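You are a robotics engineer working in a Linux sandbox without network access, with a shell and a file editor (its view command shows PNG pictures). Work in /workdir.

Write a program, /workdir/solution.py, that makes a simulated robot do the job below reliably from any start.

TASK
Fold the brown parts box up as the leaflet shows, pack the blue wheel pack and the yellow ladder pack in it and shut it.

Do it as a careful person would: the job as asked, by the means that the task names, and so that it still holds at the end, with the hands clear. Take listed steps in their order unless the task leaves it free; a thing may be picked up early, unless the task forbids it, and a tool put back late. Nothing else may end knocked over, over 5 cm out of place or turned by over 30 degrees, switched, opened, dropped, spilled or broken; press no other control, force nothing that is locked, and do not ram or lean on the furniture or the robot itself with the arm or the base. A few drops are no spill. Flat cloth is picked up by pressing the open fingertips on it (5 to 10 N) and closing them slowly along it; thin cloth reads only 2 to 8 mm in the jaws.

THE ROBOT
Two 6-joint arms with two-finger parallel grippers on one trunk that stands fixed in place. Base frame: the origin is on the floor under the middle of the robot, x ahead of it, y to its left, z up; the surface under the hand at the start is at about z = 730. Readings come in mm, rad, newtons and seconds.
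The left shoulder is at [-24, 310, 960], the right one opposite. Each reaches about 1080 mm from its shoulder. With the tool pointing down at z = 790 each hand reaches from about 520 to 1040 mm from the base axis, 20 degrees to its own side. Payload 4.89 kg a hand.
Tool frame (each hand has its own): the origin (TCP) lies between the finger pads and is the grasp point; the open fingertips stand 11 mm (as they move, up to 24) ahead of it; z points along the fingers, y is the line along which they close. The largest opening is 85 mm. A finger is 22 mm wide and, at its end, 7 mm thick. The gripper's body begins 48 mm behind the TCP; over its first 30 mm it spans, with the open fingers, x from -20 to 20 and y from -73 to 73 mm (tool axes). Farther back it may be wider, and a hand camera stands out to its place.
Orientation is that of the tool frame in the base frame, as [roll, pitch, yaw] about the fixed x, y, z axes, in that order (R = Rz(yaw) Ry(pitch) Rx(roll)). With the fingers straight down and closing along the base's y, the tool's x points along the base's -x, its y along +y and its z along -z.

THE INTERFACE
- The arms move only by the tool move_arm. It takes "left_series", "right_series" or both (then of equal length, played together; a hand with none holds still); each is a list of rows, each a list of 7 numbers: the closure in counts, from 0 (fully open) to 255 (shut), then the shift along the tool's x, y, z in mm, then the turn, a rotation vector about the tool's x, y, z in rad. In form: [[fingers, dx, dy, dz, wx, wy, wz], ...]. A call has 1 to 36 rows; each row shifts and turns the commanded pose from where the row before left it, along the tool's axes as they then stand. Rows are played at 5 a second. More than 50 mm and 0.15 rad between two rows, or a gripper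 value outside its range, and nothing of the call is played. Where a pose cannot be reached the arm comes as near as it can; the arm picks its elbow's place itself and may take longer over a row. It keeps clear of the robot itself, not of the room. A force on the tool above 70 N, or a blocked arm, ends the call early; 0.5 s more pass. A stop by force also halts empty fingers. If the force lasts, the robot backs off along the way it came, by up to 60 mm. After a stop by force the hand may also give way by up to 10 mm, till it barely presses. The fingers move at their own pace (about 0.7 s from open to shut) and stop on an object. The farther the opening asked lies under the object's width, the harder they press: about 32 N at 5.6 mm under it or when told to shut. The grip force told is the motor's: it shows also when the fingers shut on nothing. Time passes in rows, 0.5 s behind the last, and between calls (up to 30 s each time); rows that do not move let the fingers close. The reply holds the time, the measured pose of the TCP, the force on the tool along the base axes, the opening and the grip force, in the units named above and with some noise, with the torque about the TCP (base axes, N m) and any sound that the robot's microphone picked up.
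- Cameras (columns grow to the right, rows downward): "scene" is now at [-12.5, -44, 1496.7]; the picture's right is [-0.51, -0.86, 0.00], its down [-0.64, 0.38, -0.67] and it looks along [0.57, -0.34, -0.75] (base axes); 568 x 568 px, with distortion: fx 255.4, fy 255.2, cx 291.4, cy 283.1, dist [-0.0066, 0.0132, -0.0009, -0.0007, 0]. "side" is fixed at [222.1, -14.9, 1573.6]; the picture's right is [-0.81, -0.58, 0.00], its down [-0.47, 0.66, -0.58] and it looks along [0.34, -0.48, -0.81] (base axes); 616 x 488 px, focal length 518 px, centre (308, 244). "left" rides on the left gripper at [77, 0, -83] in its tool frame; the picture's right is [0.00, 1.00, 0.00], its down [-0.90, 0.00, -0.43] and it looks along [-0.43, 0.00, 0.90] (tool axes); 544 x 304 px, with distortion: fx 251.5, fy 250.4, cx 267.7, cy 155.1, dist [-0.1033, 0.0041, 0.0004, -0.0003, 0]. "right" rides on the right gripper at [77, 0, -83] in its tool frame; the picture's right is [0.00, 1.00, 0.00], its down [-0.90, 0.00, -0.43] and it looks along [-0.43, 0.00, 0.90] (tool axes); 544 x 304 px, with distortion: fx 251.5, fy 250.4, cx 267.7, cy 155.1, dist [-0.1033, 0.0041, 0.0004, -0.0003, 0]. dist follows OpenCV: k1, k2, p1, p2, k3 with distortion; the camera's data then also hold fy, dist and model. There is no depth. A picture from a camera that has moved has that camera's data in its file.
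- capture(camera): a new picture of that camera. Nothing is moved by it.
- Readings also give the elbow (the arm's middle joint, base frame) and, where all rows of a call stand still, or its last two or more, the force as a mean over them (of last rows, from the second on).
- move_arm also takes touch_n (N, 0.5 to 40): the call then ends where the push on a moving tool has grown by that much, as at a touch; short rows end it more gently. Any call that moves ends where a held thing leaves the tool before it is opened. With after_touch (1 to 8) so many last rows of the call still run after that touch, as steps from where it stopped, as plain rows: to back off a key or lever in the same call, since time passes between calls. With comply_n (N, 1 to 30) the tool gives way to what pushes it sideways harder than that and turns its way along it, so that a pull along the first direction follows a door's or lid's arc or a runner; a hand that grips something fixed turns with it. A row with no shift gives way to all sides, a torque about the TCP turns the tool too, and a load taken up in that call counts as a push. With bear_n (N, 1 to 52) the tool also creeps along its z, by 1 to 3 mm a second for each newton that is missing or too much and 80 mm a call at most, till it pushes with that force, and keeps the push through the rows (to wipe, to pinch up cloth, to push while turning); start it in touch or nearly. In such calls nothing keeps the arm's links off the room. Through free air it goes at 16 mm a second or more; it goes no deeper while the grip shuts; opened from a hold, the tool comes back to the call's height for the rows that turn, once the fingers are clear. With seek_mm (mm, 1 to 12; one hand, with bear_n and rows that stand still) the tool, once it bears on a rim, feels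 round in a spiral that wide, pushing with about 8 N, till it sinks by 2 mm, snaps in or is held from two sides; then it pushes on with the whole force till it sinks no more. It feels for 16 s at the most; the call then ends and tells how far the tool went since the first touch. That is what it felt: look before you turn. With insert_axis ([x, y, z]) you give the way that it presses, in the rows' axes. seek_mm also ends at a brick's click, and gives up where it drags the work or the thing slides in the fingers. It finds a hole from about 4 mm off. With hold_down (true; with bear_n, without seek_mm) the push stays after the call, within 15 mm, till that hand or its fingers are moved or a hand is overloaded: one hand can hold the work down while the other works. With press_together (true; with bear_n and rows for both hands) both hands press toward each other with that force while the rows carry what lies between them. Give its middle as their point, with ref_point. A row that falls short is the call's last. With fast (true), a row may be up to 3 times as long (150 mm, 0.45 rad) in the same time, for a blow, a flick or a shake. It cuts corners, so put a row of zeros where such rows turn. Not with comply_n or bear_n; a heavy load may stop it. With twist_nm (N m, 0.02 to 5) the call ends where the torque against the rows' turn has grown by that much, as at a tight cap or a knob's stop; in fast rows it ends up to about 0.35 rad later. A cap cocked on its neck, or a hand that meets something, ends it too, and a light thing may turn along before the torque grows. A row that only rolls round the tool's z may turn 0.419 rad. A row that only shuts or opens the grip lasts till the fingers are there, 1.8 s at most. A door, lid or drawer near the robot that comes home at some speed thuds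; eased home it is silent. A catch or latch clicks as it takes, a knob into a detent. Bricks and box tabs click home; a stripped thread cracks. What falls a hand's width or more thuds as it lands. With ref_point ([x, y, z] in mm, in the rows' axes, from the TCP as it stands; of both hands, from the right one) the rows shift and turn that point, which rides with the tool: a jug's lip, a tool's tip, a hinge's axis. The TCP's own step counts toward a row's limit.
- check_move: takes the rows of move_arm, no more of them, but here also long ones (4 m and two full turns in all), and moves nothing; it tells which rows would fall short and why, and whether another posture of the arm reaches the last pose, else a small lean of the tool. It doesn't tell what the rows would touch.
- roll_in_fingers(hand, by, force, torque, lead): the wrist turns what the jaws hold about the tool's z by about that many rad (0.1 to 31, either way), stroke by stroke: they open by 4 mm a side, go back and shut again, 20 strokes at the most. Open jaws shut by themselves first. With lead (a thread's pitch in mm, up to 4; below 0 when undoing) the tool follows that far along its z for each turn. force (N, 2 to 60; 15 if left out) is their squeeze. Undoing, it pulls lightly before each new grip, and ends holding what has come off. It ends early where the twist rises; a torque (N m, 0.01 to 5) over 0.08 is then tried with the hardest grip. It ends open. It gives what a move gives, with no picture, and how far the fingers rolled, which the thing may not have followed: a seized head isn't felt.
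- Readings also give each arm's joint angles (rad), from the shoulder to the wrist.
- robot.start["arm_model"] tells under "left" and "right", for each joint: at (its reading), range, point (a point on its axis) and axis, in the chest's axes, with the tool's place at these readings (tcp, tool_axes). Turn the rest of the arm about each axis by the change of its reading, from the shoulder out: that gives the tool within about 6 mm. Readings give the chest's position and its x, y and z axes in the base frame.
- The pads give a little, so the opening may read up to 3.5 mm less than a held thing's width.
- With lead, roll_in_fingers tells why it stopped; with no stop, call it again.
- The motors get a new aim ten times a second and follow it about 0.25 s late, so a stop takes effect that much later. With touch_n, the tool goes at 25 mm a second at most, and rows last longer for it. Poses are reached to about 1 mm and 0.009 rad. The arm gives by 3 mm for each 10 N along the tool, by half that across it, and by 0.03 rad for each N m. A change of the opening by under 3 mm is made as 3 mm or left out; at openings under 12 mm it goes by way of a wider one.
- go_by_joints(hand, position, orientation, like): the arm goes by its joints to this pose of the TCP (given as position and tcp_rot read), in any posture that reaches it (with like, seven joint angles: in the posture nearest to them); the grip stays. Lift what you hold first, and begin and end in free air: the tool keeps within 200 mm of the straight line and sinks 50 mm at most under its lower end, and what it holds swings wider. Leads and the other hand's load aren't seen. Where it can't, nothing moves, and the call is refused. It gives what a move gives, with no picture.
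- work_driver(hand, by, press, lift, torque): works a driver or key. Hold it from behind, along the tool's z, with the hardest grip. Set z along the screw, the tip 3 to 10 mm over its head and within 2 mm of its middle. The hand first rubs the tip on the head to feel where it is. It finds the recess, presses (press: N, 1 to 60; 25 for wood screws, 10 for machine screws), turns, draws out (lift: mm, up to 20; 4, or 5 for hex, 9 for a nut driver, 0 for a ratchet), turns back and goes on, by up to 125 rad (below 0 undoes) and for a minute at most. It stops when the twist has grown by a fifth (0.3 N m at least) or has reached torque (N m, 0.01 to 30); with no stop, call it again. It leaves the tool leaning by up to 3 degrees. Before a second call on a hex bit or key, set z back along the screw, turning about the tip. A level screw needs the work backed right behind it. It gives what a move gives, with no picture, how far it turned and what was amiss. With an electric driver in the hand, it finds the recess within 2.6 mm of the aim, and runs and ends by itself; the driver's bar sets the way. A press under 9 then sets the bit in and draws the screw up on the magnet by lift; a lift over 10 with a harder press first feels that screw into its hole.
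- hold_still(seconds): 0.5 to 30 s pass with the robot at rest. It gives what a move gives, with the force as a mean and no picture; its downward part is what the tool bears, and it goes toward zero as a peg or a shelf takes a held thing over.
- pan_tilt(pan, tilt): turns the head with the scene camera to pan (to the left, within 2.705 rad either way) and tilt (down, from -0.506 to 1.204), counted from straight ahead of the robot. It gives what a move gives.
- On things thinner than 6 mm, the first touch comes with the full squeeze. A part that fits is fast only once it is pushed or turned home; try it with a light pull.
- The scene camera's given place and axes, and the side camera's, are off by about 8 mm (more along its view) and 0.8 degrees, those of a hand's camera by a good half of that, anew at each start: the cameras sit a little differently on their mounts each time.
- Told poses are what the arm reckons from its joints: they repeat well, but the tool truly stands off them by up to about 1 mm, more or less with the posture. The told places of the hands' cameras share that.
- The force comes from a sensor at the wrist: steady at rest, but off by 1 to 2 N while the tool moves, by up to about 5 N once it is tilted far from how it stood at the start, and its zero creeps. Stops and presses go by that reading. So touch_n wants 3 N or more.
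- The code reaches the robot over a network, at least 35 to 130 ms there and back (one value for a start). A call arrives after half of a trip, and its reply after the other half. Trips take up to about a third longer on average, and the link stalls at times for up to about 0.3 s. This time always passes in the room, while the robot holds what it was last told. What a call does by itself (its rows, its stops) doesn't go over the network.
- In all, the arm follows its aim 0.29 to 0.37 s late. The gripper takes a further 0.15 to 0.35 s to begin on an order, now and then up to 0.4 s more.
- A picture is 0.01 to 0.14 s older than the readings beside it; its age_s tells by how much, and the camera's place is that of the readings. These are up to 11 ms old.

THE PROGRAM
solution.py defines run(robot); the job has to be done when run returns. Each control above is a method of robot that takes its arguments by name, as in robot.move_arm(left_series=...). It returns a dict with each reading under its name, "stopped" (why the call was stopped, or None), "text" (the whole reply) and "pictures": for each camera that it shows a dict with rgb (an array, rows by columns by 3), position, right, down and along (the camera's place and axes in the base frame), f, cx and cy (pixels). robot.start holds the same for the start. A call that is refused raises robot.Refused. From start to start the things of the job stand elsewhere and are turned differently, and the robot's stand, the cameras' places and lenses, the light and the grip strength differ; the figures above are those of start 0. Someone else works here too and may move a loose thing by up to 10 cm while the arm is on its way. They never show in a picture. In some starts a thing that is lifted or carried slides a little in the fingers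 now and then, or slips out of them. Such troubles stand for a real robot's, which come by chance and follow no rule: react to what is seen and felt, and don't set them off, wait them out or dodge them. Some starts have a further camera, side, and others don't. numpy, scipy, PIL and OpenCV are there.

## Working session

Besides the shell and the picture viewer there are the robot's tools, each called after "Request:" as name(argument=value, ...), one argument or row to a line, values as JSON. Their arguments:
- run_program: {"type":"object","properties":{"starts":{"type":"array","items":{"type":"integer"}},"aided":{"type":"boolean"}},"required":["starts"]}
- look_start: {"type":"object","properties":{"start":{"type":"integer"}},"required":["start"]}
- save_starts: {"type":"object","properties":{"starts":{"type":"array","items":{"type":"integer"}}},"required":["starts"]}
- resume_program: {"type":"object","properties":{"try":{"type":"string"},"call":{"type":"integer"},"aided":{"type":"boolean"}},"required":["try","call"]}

Start 0 reads:
t: 0.0
left_position: [470.3, -60.7, 979.4]
left_tcp_rot: [3.141, 0.0, -3.14]
left_force: [0.0, 0.0, 0.0]
left_moment: [0.0, 0.0, 0.0]
left_width: 85.2
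left_grasp_force: 0.1
left_joint angles: [0.651, 0.361, 0.0, 1.564, 1.925, 1.571, 0.651]
left_elbow: [174.9, 323.9, 1358.0]
right_position: [430.5, -571.9, 987.1]
right_tcp_rot: [3.142, 0.0, -3.14]
right_force: [0.0, 0.0, 0.0]
right_moment: [0.0, 0.0, 0.0]
right_width: 85.2
right_grasp_force: 0.0
right_joint angles: [-0.731, -0.204, 0.0, 2.161, 1.957, 1.571, -0.733]
right_elbow: [1.0, -356.9, 1376.0]
chest position: [-0.1, -0.1, 960.1]
chest axes: [[1.0, 0.0004, 0.0], [-0.0004, 1.0, 0.0], [0.0, 0.0, 1.0]]
head pan, tilt: [-0.539, 0.841]
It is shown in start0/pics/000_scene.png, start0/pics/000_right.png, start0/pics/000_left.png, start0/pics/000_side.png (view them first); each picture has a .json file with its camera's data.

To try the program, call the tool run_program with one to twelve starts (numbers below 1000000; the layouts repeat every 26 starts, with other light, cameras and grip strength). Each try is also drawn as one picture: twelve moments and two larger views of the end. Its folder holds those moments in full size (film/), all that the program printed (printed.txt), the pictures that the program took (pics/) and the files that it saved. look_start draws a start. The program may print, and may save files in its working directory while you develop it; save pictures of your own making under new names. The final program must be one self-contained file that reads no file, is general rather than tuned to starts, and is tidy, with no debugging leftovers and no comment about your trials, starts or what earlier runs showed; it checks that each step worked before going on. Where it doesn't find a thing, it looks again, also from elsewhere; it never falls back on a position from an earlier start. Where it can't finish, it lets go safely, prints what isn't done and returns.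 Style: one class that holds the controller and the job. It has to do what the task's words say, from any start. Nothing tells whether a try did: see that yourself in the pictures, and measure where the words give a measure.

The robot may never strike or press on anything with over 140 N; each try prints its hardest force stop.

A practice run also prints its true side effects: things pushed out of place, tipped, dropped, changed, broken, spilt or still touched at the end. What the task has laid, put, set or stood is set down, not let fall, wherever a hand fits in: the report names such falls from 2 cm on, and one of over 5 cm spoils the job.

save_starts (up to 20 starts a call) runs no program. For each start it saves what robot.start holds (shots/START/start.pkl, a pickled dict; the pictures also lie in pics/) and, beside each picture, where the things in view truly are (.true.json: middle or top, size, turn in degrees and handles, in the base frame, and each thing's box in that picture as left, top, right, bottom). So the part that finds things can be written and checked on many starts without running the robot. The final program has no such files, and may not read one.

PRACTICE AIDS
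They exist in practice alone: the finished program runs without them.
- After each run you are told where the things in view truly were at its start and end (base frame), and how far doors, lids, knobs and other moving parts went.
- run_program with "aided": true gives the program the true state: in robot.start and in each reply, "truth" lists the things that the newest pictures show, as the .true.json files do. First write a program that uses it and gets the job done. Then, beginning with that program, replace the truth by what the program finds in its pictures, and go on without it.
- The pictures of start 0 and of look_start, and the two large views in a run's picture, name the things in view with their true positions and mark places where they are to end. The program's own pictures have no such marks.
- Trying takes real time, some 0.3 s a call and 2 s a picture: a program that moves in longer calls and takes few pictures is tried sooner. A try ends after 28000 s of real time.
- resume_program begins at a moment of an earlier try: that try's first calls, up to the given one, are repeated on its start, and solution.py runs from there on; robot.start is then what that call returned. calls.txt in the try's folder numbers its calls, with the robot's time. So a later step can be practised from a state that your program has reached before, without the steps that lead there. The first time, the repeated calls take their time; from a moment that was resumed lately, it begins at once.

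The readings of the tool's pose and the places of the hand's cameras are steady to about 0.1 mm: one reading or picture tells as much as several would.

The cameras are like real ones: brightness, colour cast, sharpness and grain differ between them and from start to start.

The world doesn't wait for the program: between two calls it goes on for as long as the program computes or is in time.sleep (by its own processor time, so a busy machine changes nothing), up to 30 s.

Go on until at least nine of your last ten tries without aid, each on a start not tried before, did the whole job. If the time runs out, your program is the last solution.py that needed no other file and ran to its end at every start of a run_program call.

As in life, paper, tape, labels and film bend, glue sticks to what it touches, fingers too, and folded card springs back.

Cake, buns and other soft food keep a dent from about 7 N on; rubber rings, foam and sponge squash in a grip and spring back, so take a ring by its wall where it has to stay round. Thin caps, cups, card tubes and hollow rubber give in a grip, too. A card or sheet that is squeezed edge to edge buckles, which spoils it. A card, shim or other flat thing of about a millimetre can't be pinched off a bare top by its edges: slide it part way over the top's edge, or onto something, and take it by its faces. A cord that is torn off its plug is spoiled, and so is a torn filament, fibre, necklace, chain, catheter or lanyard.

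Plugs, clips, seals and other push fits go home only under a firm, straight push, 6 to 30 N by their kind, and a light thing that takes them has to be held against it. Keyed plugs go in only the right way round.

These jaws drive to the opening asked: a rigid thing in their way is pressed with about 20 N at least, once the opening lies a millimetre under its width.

```bash
cd /workdir; ls -laR . | head -50; cat start0/pics/*.json; nproc; free -g; python3 -V
```

```text
.:
total 16
drwxr-xr-x  4 agent agent 4096 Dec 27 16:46 .
drwxr-xr-x 22 root  root  4096 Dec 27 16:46 ..
drwxr-xr-x  2 agent agent 4096 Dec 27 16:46 pics
drwxr-xr-x  3 agent agent 4096 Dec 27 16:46 start0

./pics:
total 8
drwxr-xr-x 2 agent agent 4096 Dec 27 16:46 .
drwxr-xr-x 4 agent agent 4096 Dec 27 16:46 ..

./start0:
total 12
drwxr-xr-x 3 agent agent 4096 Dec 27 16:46 .
drwxr-xr-x 4 agent agent 4096 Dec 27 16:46 ..
drwxr-xr-x 2 agent agent 4096 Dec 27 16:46 pics

./start0/pics:
total 1368
drwxr-xr-x 2 agent agent   4096 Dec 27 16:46 .
drwxr-xr-x 3 agent agent   4096 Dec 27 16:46 ..
-rw-r--r-- 1 agent agent    274 Jan  1  1970 000_left.json
-rw-r--r-- 1 agent agent 256566 Jan  1  1970 000_left.png
-rw-r--r-- 1 agent agent    275 Jan  1  1970 000_right.json
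-rw-r--r-- 1 agent agent 199352 Jan  1  1970 000_right.png
-rw-r--r-- 1 agent agent    276 Jan  1  1970 000_scene.json
-rw-r--r-- 1 agent agent 419378 Jan  1  1970 000_scene.png
-rw-r--r-- 1 agent agent    196 Jan  1  1970 000_side.json
-rw-r--r-- 1 agent agent 492080 Jan  1  1970 000_side.png
{"position": [394.5, -62.1, 1062.1], "right": [-0.0014, 1.0, -0.0012], "down": [0.9023, 0.0017, 0.4312], "along": [0.4312, -0.0005, -0.9023], "f": 251.5, "cx": 267.7, "cy": 155.1, "fy": 250.4, "dist": [-0.1033, 0.0041, 0.0004, -0.0003, 0], "model": "radial", "age_s": 0.038}{"position": [354.8, -572.9, 1069.1], "right": [-0.0019, 1.0, -0.0011], "down": [0.9017, 0.0021, 0.4323], "along": [0.4323, -0.0003, -0.9017], "f": 251.5, "cx": 267.7, "cy": 155.1, "fy": 250.4, "dist": [-0.1033, 0.0041, 0.0004, -0.0003, 0], "model": "radial", "age_s": 0.044}{"position": [-12.5, -44.0, 1496.7], "right": [-0.5132, -0.8583, 0.0], "down": [-0.6399, 0.3827, -0.6664], "along": [0.5719, -0.342, -0.7456], "f": 255.4, "cx": 291.4, "cy": 283.1, "fy": 255.2, "dist": [-0.0066, 0.0132, -0.0009, -0.0007, 0], "model": "radial", "age_s": 0.023}{"position": [222.1, -14.9, 1573.6], "right": [-0.815, -0.5795, 0.0], "down": [-0.4701, 0.6611, -0.5847], "along": [0.3388, -0.4766, -0.8112], "f": 518.3, "cx": 308.0, "cy": 244.0, "age_s": 0.097}2
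               total        used        free      shared  buff/cache   available
Mem:               3           0           3           0           0           3
Swap:              0           0           0
Python 3.13.15
```

View /workdir/start0/pics/000_scene.png

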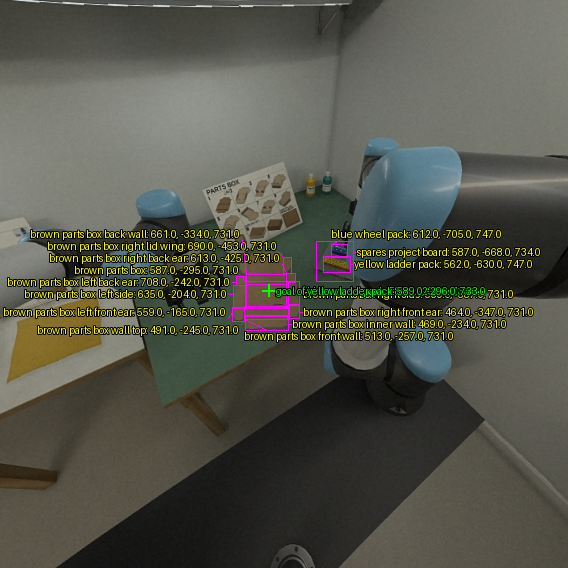

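View /workdir/start0/pics/000_right.png

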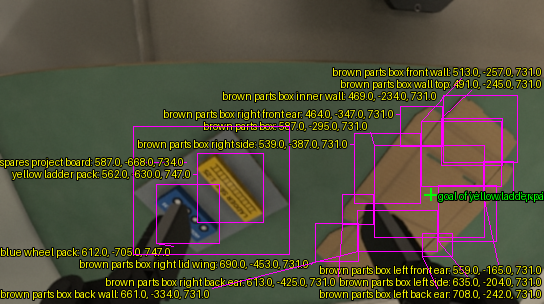

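View /workdir/start0/pics/000_left.png

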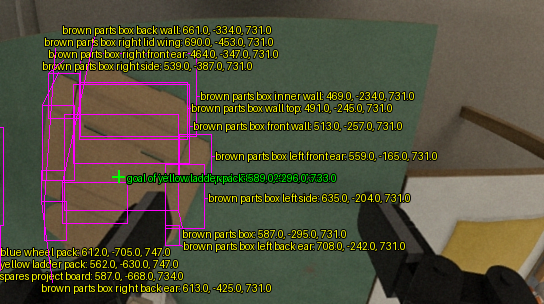

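View /workdir/start0/pics/000_side.png

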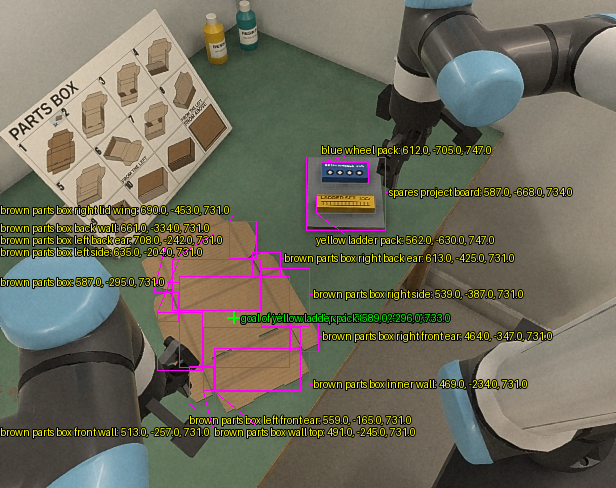

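Request:
save_starts(
  starts=[0,1,2,3,4,5,6,7,8,9,10,11,12],
)

```text
shots/0: start.pkl, pics/000_scene.true.json, pics/000_right.true.json, pics/000_left.true.json, pics/000_side.true.json
shots/1: start.pkl, pics/000_scene.true.json, pics/000_right.true.json, pics/000_left.true.json, pics/000_side.true.json
shots/2: start.pkl, pics/000_scene.true.json, pics/000_right.true.json, pics/000_left.true.json, pics/000_side.true.json
shots/3: start.pkl, pics/000_scene.true.json, pics/000_right.true.json, pics/000_left.true.json, pics/000_side.true.json
shots/4: start.pkl, pics/000_scene.true.json, pics/000_right.true.json, pics/000_left.true.json, pics/000_side.true.json
shots/5: start.pkl, pics/000_scene.true.json, pics/000_right.true.json, pics/000_left.true.json, pics/000_side.true.json
shots/6: start.pkl, pics/000_scene.true.json, pics/000_right.true.json, pics/000_left.true.json, pics/000_side.true.json
shots/7: start.pkl, pics/000_scene.true.json, pics/000_right.true.json, pics/000_left.true.json, pics/000_side.true.json
shots/8: start.pkl, pics/000_scene.true.json, pics/000_right.true.json, pics/000_left.true.json, pics/000_side.true.json
shots/9: start.pkl, pics/000_scene.true.json, pics/000_right.true.json, pics/000_left.true.json, pics/000_side.true.json
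shots/10: start.pkl, pics/000_scene.true.json, pics/000_right.true.json, pics/000_left.true.json, pics/000_side.true.json
shots/11: start.pkl, pics/000_scene.true.json, pics/000_right.true.json, pics/000_left.true.json, pics/000_side.true.json
shots/12: start.pkl, pics/000_scene.true.json, pics/000_right.true.json, pics/000_left.true.json, pics/000_side.true.json
```

```bash
cd /workdir; ls shots/0 shots/0/pics; cat shots/0/pics/000_side.true.json; echo; cat shots/0/pics/000_scene.true.json | head -c 3000; python3 -c "
import pickle
d=pickle.load(open('shots/0/start.pkl','rb'))
for k,v in d.items():
    if k=='pictures':
        for c,p in v.items(): print(c,{a:(b if a!='rgb' else b.shape) for a,b in p.items()})
    else: print(k,repr(v))
"
```

```text
shots/0:
pics
start.pkl

shots/0/pics:
000_left.json
000_left.png
000_left.true.json
000_right.json
000_right.png
000_right.true.json
000_scene.json
000_scene.png
000_scene.true.json
000_side.json
000_side.png
000_side.true.json
{"time_s": 0.0, "things": [{"name": "brown parts box", "centre": [587.0, -295.0, 731.0], "size": [163.0, 123.0, 3.0], "yaw": -117.0, "tilt": 0, "foot_top_z": [730.0, 733.0], "box": [179, 276, 289, 367]}, {"name": "blue wheel pack", "centre": [612.0, -705.0, 747.0], "size": [100.0, 46.0, 17.0], "yaw": -146.0, "tilt": 0, "foot_top_z": [739.0, 756.0], "box": [321, 162, 368, 183]}, {"name": "brown parts box inside", "top": [589.0, -296.0, 733.0], "size": [136.0, 86.0], "yaw": -117.0}, {"name": "yellow ladder pack", "centre": [562.0, -630.0, 747.0], "size": [120.0, 34.0, 17.0], "yaw": -146.0, "tilt": 0, "foot_top_z": [739.0, 756.0], "box": [316, 195, 375, 213]}, {"name": "brown parts box left front ear", "centre": [559.0, -165.0, 731.0], "handles": [[536.0, -163.0, 731.0]], "moves": "turns", "axis": [0.46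, 0.89, 0.0], "pivot": [583.0, -176.0, 731.0], "now": -0.0, "shut_open": [90.0, 0.0], "box": [189, 366, 213, 403]}, {"name": "brown parts box inner wall", "centre": [469.0, -234.0, 731.0], "handles": [[458.0, -228.0, 731.0]], "moves": "turns", "axis": [0.46, 0.89, 0.0], "pivot": [488.0, -244.0, 731.0], "now": 0.0, "shut_open": [90.0, 0.0], "box": [215, 351, 309, 413]}, {"name": "brown parts box wall top", "centre": [491.0, -245.0, 731.0], "moves": "turns", "axis": [0.46, 0.89, 0.0], "pivot": [494.0, -247.0, 731.0], "now": -0.0, "shut_open": [90.0, 0.0], "box": [214, 348, 300, 391]}, {"name": "spares project board", "centre": [587.0, -668.0, 734.0], "size": [160.0, 200.0, 9.0], "yaw": -146.0, "tilt": 0, "foot_top_z": [730.0, 739.0], "box": [306, 157, 385, 230]}, {"name": "brown parts box front wall", "centre": [513.0, -257.0, 731.0], "moves": "turns", "axis": [0.46, 0.89, 0.0], "pivot": [532.0, -267.0, 731.0], "now": -0.0, "shut_open": [90.0, 0.0], "box": [203, 327, 300, 390]}, {"name": "brown parts box left side", "centre": [635.0, -204.0, 731.0], "moves": "turns", "axis": [0.89, -0.46, 0.0], "pivot": [625.0, -223.0, 731.0], "now": 0.0, "shut_open": [90.0, 0.0], "box": [157, 312, 202, 370]}, {"name": "brown parts box right side", "centre": [539.0, -387.0, 731.0], "moves": "turns", "axis": [-0.89, 0.46, 0.0], "pivot": [549.0, -368.0, 731.0], "now": 0.0, "shut_open": [90.0, 0.0], "box": [261, 268, 309, 326]}, {"name": "brown parts box right front ear", "centre": [464.0, -347.0, 731.0], "handles": [[447.0, -334.0, 731.0]], "moves": "turns", "axis": [0.46, 0.89, 0.0], "pivot": [488.0, -361.0, 731.0], "now": -0.0, "shut_open": [90.0, 0.0], "box": [290, 316, 318, 351]}, {"name": "brown parts box right back ear", "centre": [613.0, -425.0, 731.0], "handles": [[631.0, -429.0, 731.0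]], "moves": "turns", "axis": [-0.46, -0.89, 0.0], "pivot": [591.0, -414.0, 731.0], "now": 0.0, "shut_open": [90.0, 0.0], "box": [252, 252, 280, 276]}, {"name": "brown parts box right lid wing", "centre": [690.0, -453.0, 731.0], "handles": [[693.0, -468.0, 731.0]], "moves": "turns", "axis": [-0.89, 0.46, 0.0], "pivot": [695.0, -438.0, 731.0], "now": 0.0, "shut_open": [90.0, 0.0], "box": [229, 221, 256, 258]}, {"name": "brown parts box left back ear", "centre": [708.0, -242.0, 731.0], "handles": [[720.0, -258.0, 731.0]], "moves": "turns", "axis": [-0.46, -0.89, 0.0], "pivot": [687.0, -230.0, 731.0], "now": 0.0, "shut_open": [90.0, 0.0], "box": [153, 292, 178, 321]}, {"name": "brown parts box back wall", "centre": [661.0, -334.0, 731.0], "moves": "turns", "axis": [-0.46, -0.89, 0.0], "pivot": [642.0, -324.0, 731.0], "now": -0.0, "shut_open": [90.0, 0.0], "box": [172, 259, 260, 310]}]}
{"time_s": 0.0, "things": [{"name": "brown parts box", "centre": [587.0, -295.0, 731.0], "size": [163.0, 123.0, 3.0], "yaw": -117.0, "tilt": 0, "foot_top_z": [730.0, 733.0], "box": [245, 281, 288, 308]}, {"name": "blue wheel pack", "centre": [612.0, -705.0, 747.0], "size": [100.0, 46.0, 17.0], "yaw": -146.0, "tilt": 0, "foot_top_z": [739.0, 756.0], "box": [331, 244, 347, 257]}, {"name": "brown parts box inside", "top": [589.0, -296.0, 733.0], "size": [136.0, 86.0], "yaw": -117.0}, {"name": "yellow ladder pack", "centre": [562.0, -630.0, 747.0], "size": [120.0, 34.0, 17.0], "yaw": -146.0, "tilt": 0, "foot_top_z": [739.0, 756.0], "box": [323, 256, 350, 272]}, {"name": "brown parts box left front ear", "centre": [559.0, -165.0, 731.0], "handles": [[536.0, -163.0, 731.0]], "moves": "turns", "axis": [0.46, 0.89, 0.0], "pivot": [583.0, -176.0, 731.0], "now": -0.0, "shut_open": [90.0, 0.0], "box": [232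, 307, 244, 321]}, {"name": "brown parts box inner wall", "centre": [469.0, -234.0, 731.0], "handles": [[458.0, -228.0, 731.0]], "moves": "turns", "axis": [0.46, 0.89, 0.0], "pivot": [488.0, -244.0, 731.0], "now": 0.0, "shut_open": [90.0, 0.0], "box": [245, 316, 288, 330]}, {"name": "brown parts box wall top", "centre": [491.0, -245.0, 731.0], "moves": "turns", "axis": [0.46, 0.89, 0.0], "pivot": [494.0, -247.0, 731.0], "now": -0.0, "shut_open": [90.0, 0.0], "box": [245, 315, 287, 319]}, {"name": "spares project board", "centre": [587.0, -668.0, 734.0], "size": [160.0, 200.0, 9.0], "yaw": -146.0, "tilt": 0, "foot_top_z": [730.0, 739.0], "box": [316, 241, 353, 281]}, {"name": "brown parts box front wall", "centre": [513.0, -257.0, 731.0], "moves": "turns", "axis": [0.46, 0.89, 0.0], "pivot": [532.0, -267.0, 731.0], "now": -0.0, "shut_open": [90.0, 0.0], "box": [244, 306, 289, 319]}, {"name": "brown parts box left side", "centre": [635.0, -204.0, 731.0], "moves": "turns", "axis": [0.89, -0.46, 0.0], "pivot": [625.0, -223.0, 731.0], "now": 0.0, "shut_open": [90.0, 0.0], "box": [233, 285, 246, 308]}, {"name": "brown parts box right side", "centre": [539.0, -387.0, 731.0], "moves": "turns", "axis": [-0.89, 0.46, 0.0], "pivot": [549.0, -368.0, 731.0], "now": 0.0, "shut_open": [90.0, 0.0], "box": [286, 281, 299, 305]}, {"name": "brown parts box right front ear", "centre": [464.0, -347.0, 731.0], "handles": [[447.0, -334.0, 731.0]], "moves": "turns", "axis": [0.46, 0.89, 0.0], "pivot": [488.0, -361.0, 731.0], "now": -0.0, "shut_open": [90.0, 0.0], "box": [288, 304, 299, 318]}, {"name": "brown parts box right back ear", "centre": [613.0, -425.0, 731.0], "handles": [[631.0, -429.0, 731.0]], "moves": "turns", "axis": [-0.46, -0.89, 0.0], "pivot": [591.0, -414.0, 731.0], "now": 0.0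, "shut_open": [90.0, 0.0], "box": [286, 273, 295, 282]}, {"name": "brown parts box right lid wing", "centre": [690.0, -453.0, 731.0], "handles": [[693.0, -468.0, 731.0]], "moves": "turns", "axis": [-0.89, 0.46, 0.0], "pivot": [695.0, -438.0, 731.0], "now": 0.0, "shut_open": [90.0, 0.0], "bostopped None
text 't: 0.0\nleft_position: [470.3, -60.7, 979.4]\nleft_tcp_rot: [3.141, 0.0, -3.14]\nleft_force: [0.0, 0.0, 0.0]\nleft_moment: [0.0, 0.0, 0.0]\nleft_width: 85.2\nleft_grasp_force: 0.1\nleft_joint angles: [0.651, 0.361, 0.0, 1.564, 1.925, 1.571, 0.651]\nleft_elbow: [174.9, 323.9, 1358.0]\nright_position: [430.5, -571.9, 987.1]\nright_tcp_rot: [3.142, 0.0, -3.14]\nright_force: [0.0, 0.0, 0.0]\nright_moment: [0.0, 0.0, 0.0]\nright_width: 85.2\nright_grasp_force: 0.0\nright_joint angles: [-0.731, -0.204, 0.0, 2.161, 1.957, 1.571, -0.733]\nright_elbow: [1.0, -356.9, 1376.0]\nchest position: [-0.1, -0.1, 960.1]\nchest axes: [[1.0, 0.0004, 0.0], [-0.0004, 1.0, 0.0], [0.0, 0.0, 1.0]]\nhead pan, tilt: [-0.539, 0.841]'
t 0.0
left_position [470.3, -60.7, 979.4]
left_tcp_rot [3.141, 0.0, -3.14]
left_force [0.0, 0.0, 0.0]
left_moment [0.0, 0.0, 0.0]
left_width 85.2
left_grasp_force 0.1
left_joint angles [0.651, 0.361, 0.0, 1.564, 1.925, 1.571, 0.651]
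left_elbow [174.9, 323.9, 1358.0]
right_position [430.5, -571.9, 987.1]
right_tcp_rot [3.142, 0.0, -3.14]
right_force [0.0, 0.0, 0.0]
right_moment [0.0, 0.0, 0.0]
right_width 85.2
right_grasp_force 0.0
right_joint angles [-0.731, -0.204, 0.0, 2.161, 1.957, 1.571, -0.733]
right_elbow [1.0, -356.9, 1376.0]
chest position [-0.1, -0.1, 960.1]
chest axes [[1.0, 0.0004, 0.0], [-0.0004, 1.0, 0.0], [0.0, 0.0, 1.0]]
head pan, tilt [-0.539, 0.841]
scene {'position': array([ -12.5,  -44. , 1496.7]), 'right': array([-0.5132, -0.8583,  0.    ]), 'down': array([-0.6399,  0.3827, -0.6664]), 'along': array([ 0.5719, -0.342 , -0.7456]), 'f': 255.4, 'cx': 291.4, 'cy': 283.1, 'fy': 255.2, 'dist': array([-0.0066,  0.0132, -0.0009, -0.0007,  0.    ]), 'model': 'radial', 'age_s': 0.023, 'rgb': (568, 568, 3)}
right {'position': array([ 354.8, -572.9, 1069.1]), 'right': array([-0.0019,  1.    , -0.0011]), 'down': array([0.9017, 0.0021, 0.4323]), 'along': array([ 4.323e-01, -3.000e-04, -9.017e-01]), 'f': 251.5, 'cx': 267.7, 'cy': 155.1, 'fy': 250.4, 'dist': array([-0.1033,  0.0041,  0.0004, -0.0003,  0.    ]), 'model': 'radial', 'age_s': 0.044, 'rgb': (304, 544, 3)}
left {'position': array([ 394.5,  -62.1, 1062.1]), 'right': array([-0.0014,  1.    , -0.0012]), 'down': array([0.9023, 0.0017, 0.4312]), 'along': array([ 4.312e-01, -5.000e-04, -9.023e-01]), 'f': 251.5, 'cx': 267.7, 'cy': 155.1, 'fy': 250.4, 'dist': array([-0.1033,  0.0041,  0.0004, -0.0003,  0.    ]), 'model': 'radial', 'age_s': 0.038, 'rgb': (304, 544, 3)}
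side {'position': array([ 222.1,  -14.9, 1573.6]), 'right': array([-0.815 , -0.5795,  0.    ]), 'down': array([-0.4701,  0.6611, -0.5847]), 'along': array([ 0.3388, -0.4766, -0.8112]), 'f': 518.3, 'cx': 308.0, 'cy': 244.0, 'age_s': 0.097, 'rgb': (488, 616, 3)}
arm_model {'left': {'at': [0.65066, 0.36128, 0.0, 1.56416, 1.9251, 1.57045, 0.65136], 'range': [[-2.96706, 2.96706], [-1.65806, 1.95477], [0.0, 0.0], [0.03491, 2.86234], [-1.15192, 4.76475], [-2.96706, 2.96706], [-3.05433, 3.05433]], 'point': [[60.0, 420.0, 0.0], [-23.6, 310.2, 0.0], [-23.6, 310.2, 0.0], [175.3, 323.4, 397.6], [467.8, 100.8, 261.5], [390.9, -0.3, 261.5], [470.4, -60.9, 161.5]], 'axis': [[0.0, 0.0, -1.0], [0.6057, 0.7957, 0.0], [0.0, 0.0, 0.0], [0.6057, 0.7957, 0.0], [-0.6057, -0.7957, 0.0], [0.7957, -0.6057, -0.0003], [0.0004, 0.0001, 1.0]], 'slides': [False, False, False, False, False, False, False], 'tcp': [470.3, -60.9, 19.4], 'tool_axes': [[-1.0, -0.0007, 0.0004], [-0.0007, 1.0, -0.0001], [-0.0004, -0.0001, -1.0]]}, 'right': {'at': [-0.73147, -0.20455, 0.0, 2.16019, 1.95634, 1.57027, -0.73234], 'range': [[-2.96706, 2.96706], [-1.65806, 1.95477], [0.0, 0.0], [0.03491, 2.86234], [-1.15192, 4.76475], [-2.96706, 2.96706], [-3.05433, 3.05433]], 'point': [[60.0, -420.0, 0.0], [152.2, -317.3, 0.0], [152.2, -317.3, 0.0], [0.4, -357.1, 416.1], [270.8, -599.8, 269.0], [355.6, -505.3, 269.0], [430.1, -572.1, 169.0]], 'axis': [[0.0, 0.0, 1.0], [0.6679, 0.7442, 0.0], [0.0, 0.0, 0.0], [0.6679, 0.7442, 0.0], [-0.6679, -0.7442, 0.0], [-0.7442, 0.6679, -0.0007], [0.0009, -0.0001, -1.0]], 'slides': [False, False, False, False, False, False, False], 'tcp': [430.3, -572.1, 27.0], 'tool_axes': [[-1.0, -0.0009, -0.0009], [-0.0009, 1.0, -0.0001], [0.0009, -0.0001, -1.0]]}}
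```

Request:
save_starts(
  starts=[13,14,15,16,17,18,19,20,21,22,23,24,25],
)

```text
shots/13: start.pkl, pics/000_scene.true.json, pics/000_right.true.json, pics/000_left.true.json, pics/000_side.true.json
shots/14: start.pkl, pics/000_scene.true.json, pics/000_right.true.json, pics/000_left.true.json, pics/000_side.true.json
shots/15: start.pkl, pics/000_scene.true.json, pics/000_right.true.json, pics/000_left.true.json, pics/000_side.true.json
shots/16: start.pkl, pics/000_scene.true.json, pics/000_right.true.json, pics/000_left.true.json, pics/000_side.true.json
shots/17: start.pkl, pics/000_scene.true.json, pics/000_right.true.json, pics/000_left.true.json, pics/000_side.true.json
shots/18: start.pkl, pics/000_scene.true.json, pics/000_right.true.json, pics/000_left.true.json, pics/000_side.true.json
shots/19: start.pkl, pics/000_scene.true.json, pics/000_right.true.json, pics/000_left.true.json, pics/000_side.true.json
shots/20: start.pkl, pics/000_scene.true.json, pics/000_right.true.json, pics/000_left.true.json, pics/000_side.true.json
shots/21: start.pkl, pics/000_scene.true.json, pics/000_right.true.json, pics/000_left.true.json, pics/000_side.true.json
shots/22: start.pkl, pics/000_scene.true.json, pics/000_right.true.json, pics/000_left.true.json, pics/000_side.true.json
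shots/23: start.pkl, pics/000_scene.true.json, pics/000_right.true.json, pics/000_left.true.json, pics/000_side.true.json
shots/24: start.pkl, pics/000_scene.true.json, pics/000_right.true.json, pics/000_left.true.json, pics/000_side.true.json
shots/25: start.pkl, pics/000_scene.true.json, pics/000_right.true.json, pics/000_left.true.json, pics/000_side.true.json
```

```bash
cd /workdir; cat > summ.py <<'E'
import json,glob,pickle,numpy as np
for s in range(26):
    d=pickle.load(open(f'shots/{s}/start.pkl','rb'))
    T={}
    for f in glob.glob(f'shots/{s}/pics/*.true.json'):
        for t in json.load(open(f))['things']: T[t['name']]=t
    b=T.get('brown parts box');
    def g(n):
        t=T.get(n)
        return (t['centre'],t['size'],t['yaw']) if t else None
    print(s,list(d['pictures']),d['left_position'],d['right_position'],d['head pan, tilt'],d['chest position'])
    print('   ',g('brown parts box'),g('blue wheel pack'),g('yellow ladder pack'))
    print('   ',[ (n,g(n)) for n in T if not n.startswith('brown') and 'pack' not in n], [n[16:] for n in T if 'lid' in n or 'tuck' in n or 'flap' in n])
E
python3 summ.py
python3 -c "
from PIL import Image
ims=[Image.open(f'/workdir/shots/{s}/pics/000_side.png') for s in range(6)]
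W=Image.new('RGB',(616*3,488*2))
for i,m in enumerate(ims): W.paste(m,(616*(i%3),488*(i//3)))
W.save('/workdir/m.png')
"
```

```text
0 ['scene', 'right', 'left', 'side'] [470.3, -60.7, 979.4] [430.5, -571.9, 987.1] [-0.539, 0.841] [-0.1, -0.1, 960.1]
    ([587.0, -295.0, 731.0], [163.0, 123.0, 3.0], -117.0) ([612.0, -705.0, 747.0], [100.0, 46.0, 17.0], -146.0) ([562.0, -630.0, 747.0], [120.0, 34.0, 17.0], -146.0)
    [('spares project board', ([587.0, -668.0, 734.0], [160.0, 200.0, 9.0], -146.0))] ['right lid wing']
1 ['scene', 'right', 'left', 'side'] [608.4, 327.8, 1032.9] [721.7, -339.7, 984.1] [-0.099, 0.641] [-0.0, 0.0, 959.9]
    ([692.0, 115.0, 731.0], [163.0, 123.0, 3.0], -75.0) ([982.0, -67.0, 747.0], [100.0, 46.0, 17.0], -65.0) ([900.0, -105.0, 747.0], [120.0, 34.0, 17.0], -65.0)
    [('spares project board', ([941.0, -86.0, 734.0], [160.0, 200.0, 9.0], -65.0))] ['left lid wing', 'lid']
2 ['scene', 'right', 'left', 'side'] [517.2, 215.7, 1001.2] [554.3, -238.5, 987.5] [-0.175, 0.942] [-0.1, -0.1, 960.0]
    ([623.0, 39.0, 731.0], [163.0, 123.0, 3.0], -123.0) ([1068.0, -159.0, 747.0], [100.0, 46.0, 17.0], -98.0) ([979.0, -146.0, 747.0], [120.0, 34.0, 17.0], -98.0)
    [] ['right lid wing', 'lid']
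3 ['scene', 'right', 'left', 'side'] [701.4, 305.5, 1007.0] [390.9, -616.7, 996.6] [0.087, 0.878] [0.1, -0.1, 960.0]
    ([693.0, 149.0, 731.0], [163.0, 123.0, 3.0], 61.0) ([836.0, -240.0, 747.0], [100.0, 46.0, 17.0], 98.0) ([926.0, -227.0, 747.0], [120.0, 34.0, 17.0], 98.0)
    [] ['right lid wing', 'lid', 'lid flap', 'left lid wing']
4 ['scene', 'right', 'left', 'side'] [651.2, 266.8, 1050.8] [625.9, -190.9, 993.4] [-0.005, 0.651] [0.0, -0.1, 959.9]
    ([804.0, 103.0, 731.0], [163.0, 123.0, 3.0], 137.0) ([1034.0, -78.0, 747.0], [100.0, 46.0, 17.0], -149.0) ([988.0, -1.0, 747.0], [120.0, 34.0, 17.0], -149.0)
    [] ['lid flap', 'left lid wing', 'lid', 'right lid wing']
5 ['scene', 'right', 'left', 'side'] [512.8, 226.1, 1051.8] [698.4, -327.6, 986.8] [-0.049, 0.92] [-0.0, 0.1, 960.1]
    ([639.0, 112.0, 731.0], [163.0, 123.0, 3.0], -9.0) ([900.0, -121.0, 747.0], [100.0, 46.0, 17.0], -161.0) ([871.0, -35.0, 747.0], [120.0, 34.0, 17.0], -161.0)
    [('spares project board', ([885.0, -78.0, 734.0], [160.0, 200.0, 9.0], -161.0))] ['left lid wing', 'lid', 'lid flap', 'right lid wing']
6 ['scene', 'right', 'left', 'side'] [700.6, 302.6, 970.1] [628.2, -360.1, 1058.3] [-0.094, 0.689] [-0.0, 0.1, 960.1]
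    ([805.0, 44.0, 731.0], [163.0, 123.0, 3.0], -16.0) ([1056.0, -148.0, 747.0], [100.0, 46.0, 17.0], -13.0) ([1036.0, -236.0, 747.0], [120.0, 34.0, 17.0], -13.0)
    [('parts box leaflet', ([1112.0, 285.0, 863.0], [420.0, 193.0, 265.0], -54.0))] ['left lid wing', 'lid flap', 'lid', 'right lid wing']
7 ['scene', 'right', 'left', 'side'] [556.2, -69.0, 1057.4] [521.1, -547.8, 970.7] [-0.667, 0.902] [-0.1, -0.1, 959.9]
    ([479.0, -319.0, 731.0], [163.0, 123.0, 3.0], -38.0) ([497.0, -554.0, 747.0], [100.0, 46.0, 17.0], 0.0) ([498.0, -644.0, 747.0], [120.0, 34.0, 17.0], 0.0)
    [('spares project board', ([497.0, -599.0, 734.0], [160.0, 200.0, 9.0], 0.0))] ['left lid wing', 'lid flap', 'lid']
8 ['scene', 'right', 'left', 'side'] [528.4, 186.5, 993.7] [557.3, -263.8, 998.8] [-0.148, 0.735] [-0.0, 0.0, 959.9]
    ([722.0, 68.0, 731.0], [163.0, 123.0, 3.0], -164.0) ([965.0, -39.0, 747.0], [100.0, 46.0, 17.0], 80.0) ([1054.0, -54.0, 747.0], [120.0, 34.0, 17.0], 80.0)
    [] ['right lid wing', 'lid flap', 'lid']
9 ['scene', 'right', 'left', 'side'] [658.6, 277.1, 1054.3] [698.9, -256.9, 1011.1] [0.182, 0.717] [0.1, 0.1, 960.1]
    ([703.0, 110.0, 731.0], [163.0, 123.0, 3.0], -96.0) ([961.0, -131.0, 747.0], [100.0, 46.0, 17.0], -23.0) ([927.0, -214.0, 747.0], [120.0, 34.0, 17.0], -23.0)
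    [('spares project board', ([944.0, -172.0, 734.0], [160.0, 200.0, 9.0], -23.0))] ['left lid wing']
10 ['scene', 'right', 'left', 'side'] [520.3, 208.2, 1063.6] [556.9, -239.8, 1056.4] [-0.021, 0.771] [-0.1, -0.1, 960.0]
    ([631.0, 99.0, 731.0], [163.0, 123.0, 3.0], 16.0) ([884.0, 35.0, 747.0], [100.0, 46.0, 17.0], 64.0) ([965.0, -4.0, 747.0], [120.0, 34.0, 17.0], 64.0)
    [] ['left lid wing', 'lid', 'lid flap', 'right lid wing']
11 ['scene', 'right', 'left', 'side'] [653.2, 200.9, 1027.5] [670.3, -357.5, 1020.4] [0.024, 0.757] [0.0, 0.0, 960.0]
    ([760.0, 154.0, 731.0], [163.0, 123.0, 3.0], 105.0) ([983.0, -137.0, 747.0], [100.0, 46.0, 17.0], 0.0) ([984.0, -227.0, 747.0], [120.0, 34.0, 17.0], 0.0)
    [] ['right lid wing', 'lid', 'lid flap', 'left lid wing']
12 ['scene', 'right', 'left', 'side'] [559.6, -34.8, 1038.5] [315.4, -787.2, 1007.9] [-0.56, 0.775] [0.0, 0.2, 959.9]
    ([576.0, -307.0, 731.0], [163.0, 123.0, 3.0], -78.0) ([517.0, -711.0, 747.0], [100.0, 46.0, 17.0], -170.0) ([502.0, -623.0, 747.0], [120.0, 34.0, 17.0], -170.0)
    [('spares project board', ([510.0, -667.0, 734.0], [160.0, 200.0, 9.0], -170.0))] ['left lid wing', 'lid']
13 ['scene', 'right', 'left', 'side'] [534.7, 280.3, 975.7] [539.5, -286.3, 1045.8] [-0.056, 0.583] [-0.0, 0.1, 960.0]
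    ([746.0, 67.0, 731.0], [163.0, 123.0, 3.0], -62.0) ([1026.0, -87.0, 747.0], [100.0, 46.0, 17.0], 8.0) ([1038.0, -176.0, 747.0], [120.0, 34.0, 17.0], 8.0)
    [] ['left lid wing']
14 ['scene', 'right', 'left', 'side'] [624.1, 193.1, 994.0] [377.9, -635.6, 976.7] [-0.185, 0.787] [-0.1, 0.0, 960.1]
    ([718.0, 73.0, 731.0], [163.0, 123.0, 3.0], -114.0) ([993.0, -233.0, 747.0], [100.0, 46.0, 17.0], -82.0) ([904.0, -245.0, 747.0], [120.0, 34.0, 17.0], -82.0)
    [] ['left lid wing', 'lid']
15 ['scene', 'right', 'left', 'side'] [630.2, 214.4, 1009.7] [629.9, -332.6, 988.4] [-0.145, 0.838] [0.0, 0.1, 960.2]
    ([668.0, 24.0, 731.0], [163.0, 123.0, 3.0], 21.0) ([946.0, -229.0, 747.0], [100.0, 46.0, 17.0], 155.0) ([984.0, -147.0, 747.0], [120.0, 34.0, 17.0], 155.0)
    [] ['lid', 'lid flap', 'right lid wing', 'left lid wing']
16 ['scene', 'right', 'left', 'side'] [574.8, 261.9, 1014.3] [524.7, -196.6, 1006.1] [-0.002, 0.852] [0.2, 0.1, 960.0]
    ([724.0, 64.0, 731.0], [163.0, 123.0, 3.0], 36.0) ([1008.0, -125.0, 747.0], [100.0, 46.0, 17.0], -71.0) ([923.0, -154.0, 747.0], [120.0, 34.0, 17.0], -71.0)
    [] ['lid flap', 'lid', 'left lid wing', 'right lid wing']
17 ['scene', 'right', 'left', 'side'] [576.5, 183.9, 1005.9] [601.1, -291.0, 1042.1] [0.096, 0.607] [-0.0, -0.1, 960.1]
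    ([726.0, 82.0, 731.0], [163.0, 123.0, 3.0], -28.0) ([1030.0, -55.0, 747.0], [100.0, 46.0, 17.0], -11.0) ([1013.0, -144.0, 747.0], [120.0, 34.0, 17.0], -11.0)
    [] ['left lid wing', 'lid', 'lid flap']
18 ['scene', 'right', 'left', 'side'] [695.1, 393.8, 965.7] [551.4, -102.6, 1068.2] [0.099, 0.817] [-0.1, 0.0, 960.0]
    ([638.0, 221.0, 731.0], [163.0, 123.0, 3.0], 27.0) ([839.0, -114.0, 747.0], [100.0, 46.0, 17.0], 144.0) ([892.0, -41.0, 747.0], [120.0, 34.0, 17.0], 144.0)
    [] ['right lid wing', 'lid', 'lid flap', 'left lid wing']
19 ['scene', 'right', 'left', 'side'] [622.0, -4.0, 973.9] [207.7, -917.0, 994.7] [-0.634, 1.012] [0.1, -0.1, 960.0]
    ([570.0, -287.0, 731.0], [163.0, 123.0, 3.0], -60.0) ([403.0, -707.0, 747.0], [100.0, 46.0, 17.0], 86.0) ([493.0, -713.0, 747.0], [120.0, 34.0, 17.0], 86.0)
    [('spares project board', ([448.0, -710.0, 734.0], [160.0, 200.0, 9.0], 86.0))] ['left lid wing', 'lid', 'lid flap', 'right lid wing']
20 ['scene', 'right', 'left', 'side'] [560.3, -2.9, 1058.2] [482.9, -563.9, 977.8] [-0.51, 0.864] [0.1, 0.2, 959.9]
    ([480.0, -260.0, 731.0], [163.0, 123.0, 3.0], -62.0) ([621.0, -649.0, 747.0], [100.0, 46.0, 17.0], -108.0) ([536.0, -620.0, 747.0], [120.0, 34.0, 17.0], -108.0)
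    [('spares project board', ([578.0, -634.0, 734.0], [160.0, 200.0, 9.0], -108.0))] ['left lid wing', 'lid', 'lid flap']
21 ['scene', 'right', 'left', 'side'] [625.3, 382.3, 980.5] [610.4, -221.9, 975.4] [0.255, 0.82] [0.1, 0.1, 960.1]
    ([677.0, 141.0, 731.0], [163.0, 123.0, 3.0], 115.0) ([958.0, -70.0, 747.0], [100.0, 46.0, 17.0], 56.0) ([1032.0, -120.0, 747.0], [120.0, 34.0, 17.0], 56.0)
    [] ['left lid wing', 'right lid wing', 'lid flap']
22 ['scene', 'right', 'left', 'side'] [538.2, 156.4, 991.7] [622.6, -369.9, 968.6] [0.115, 0.756] [0.2, -0.1, 960.0]
    ([778.0, 45.0, 731.0], [163.0, 123.0, 3.0], 7.0) ([1011.0, -258.0, 747.0], [100.0, 46.0, 17.0], -156.0) ([974.0, -176.0, 747.0], [120.0, 34.0, 17.0], -156.0)
    [] ['left lid wing', 'lid', 'lid flap', 'right lid wing']
23 ['scene', 'right', 'left', 'side'] [630.4, 352.6, 1050.6] [513.2, -225.1, 1016.2] [0.054, 0.817] [-0.0, -0.1, 960.2]
    ([710.0, 114.0, 731.0], [163.0, 123.0, 3.0], -5.0) ([973.0, 59.0, 747.0], [100.0, 46.0, 17.0], -6.0) ([964.0, -31.0, 747.0], [120.0, 34.0, 17.0], -6.0)
    [] ['left lid wing', 'lid flap', 'lid', 'right lid wing']
24 ['scene', 'right', 'left', 'side'] [615.7, 312.4, 972.9] [587.0, -216.2, 1036.2] [0.056, 0.819] [-0.0, 0.1, 960.1]
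    ([666.0, 169.0, 731.0], [163.0, 123.0, 3.0], 21.0) ([879.0, -40.0, 747.0], [100.0, 46.0, 17.0], 157.0) ([914.0, 43.0, 747.0], [120.0, 34.0, 17.0], 157.0)
    [] ['lid', 'lid flap', 'right lid wing', 'left lid wing']
25 ['scene', 'right', 'left', 'side'] [622.7, 355.8, 1030.6] [636.4, -267.9, 1042.8] [0.068, 0.714] [-0.1, 0.0, 960.1]
    ([642.0, 89.0, 731.0], [163.0, 123.0, 3.0], 97.0) ([960.0, -26.0, 747.0], [100.0, 46.0, 17.0], -11.0) ([943.0, -114.0, 747.0], [120.0, 34.0, 17.0], -11.0)
    [] ['right lid wing', 'left lid wing']
```

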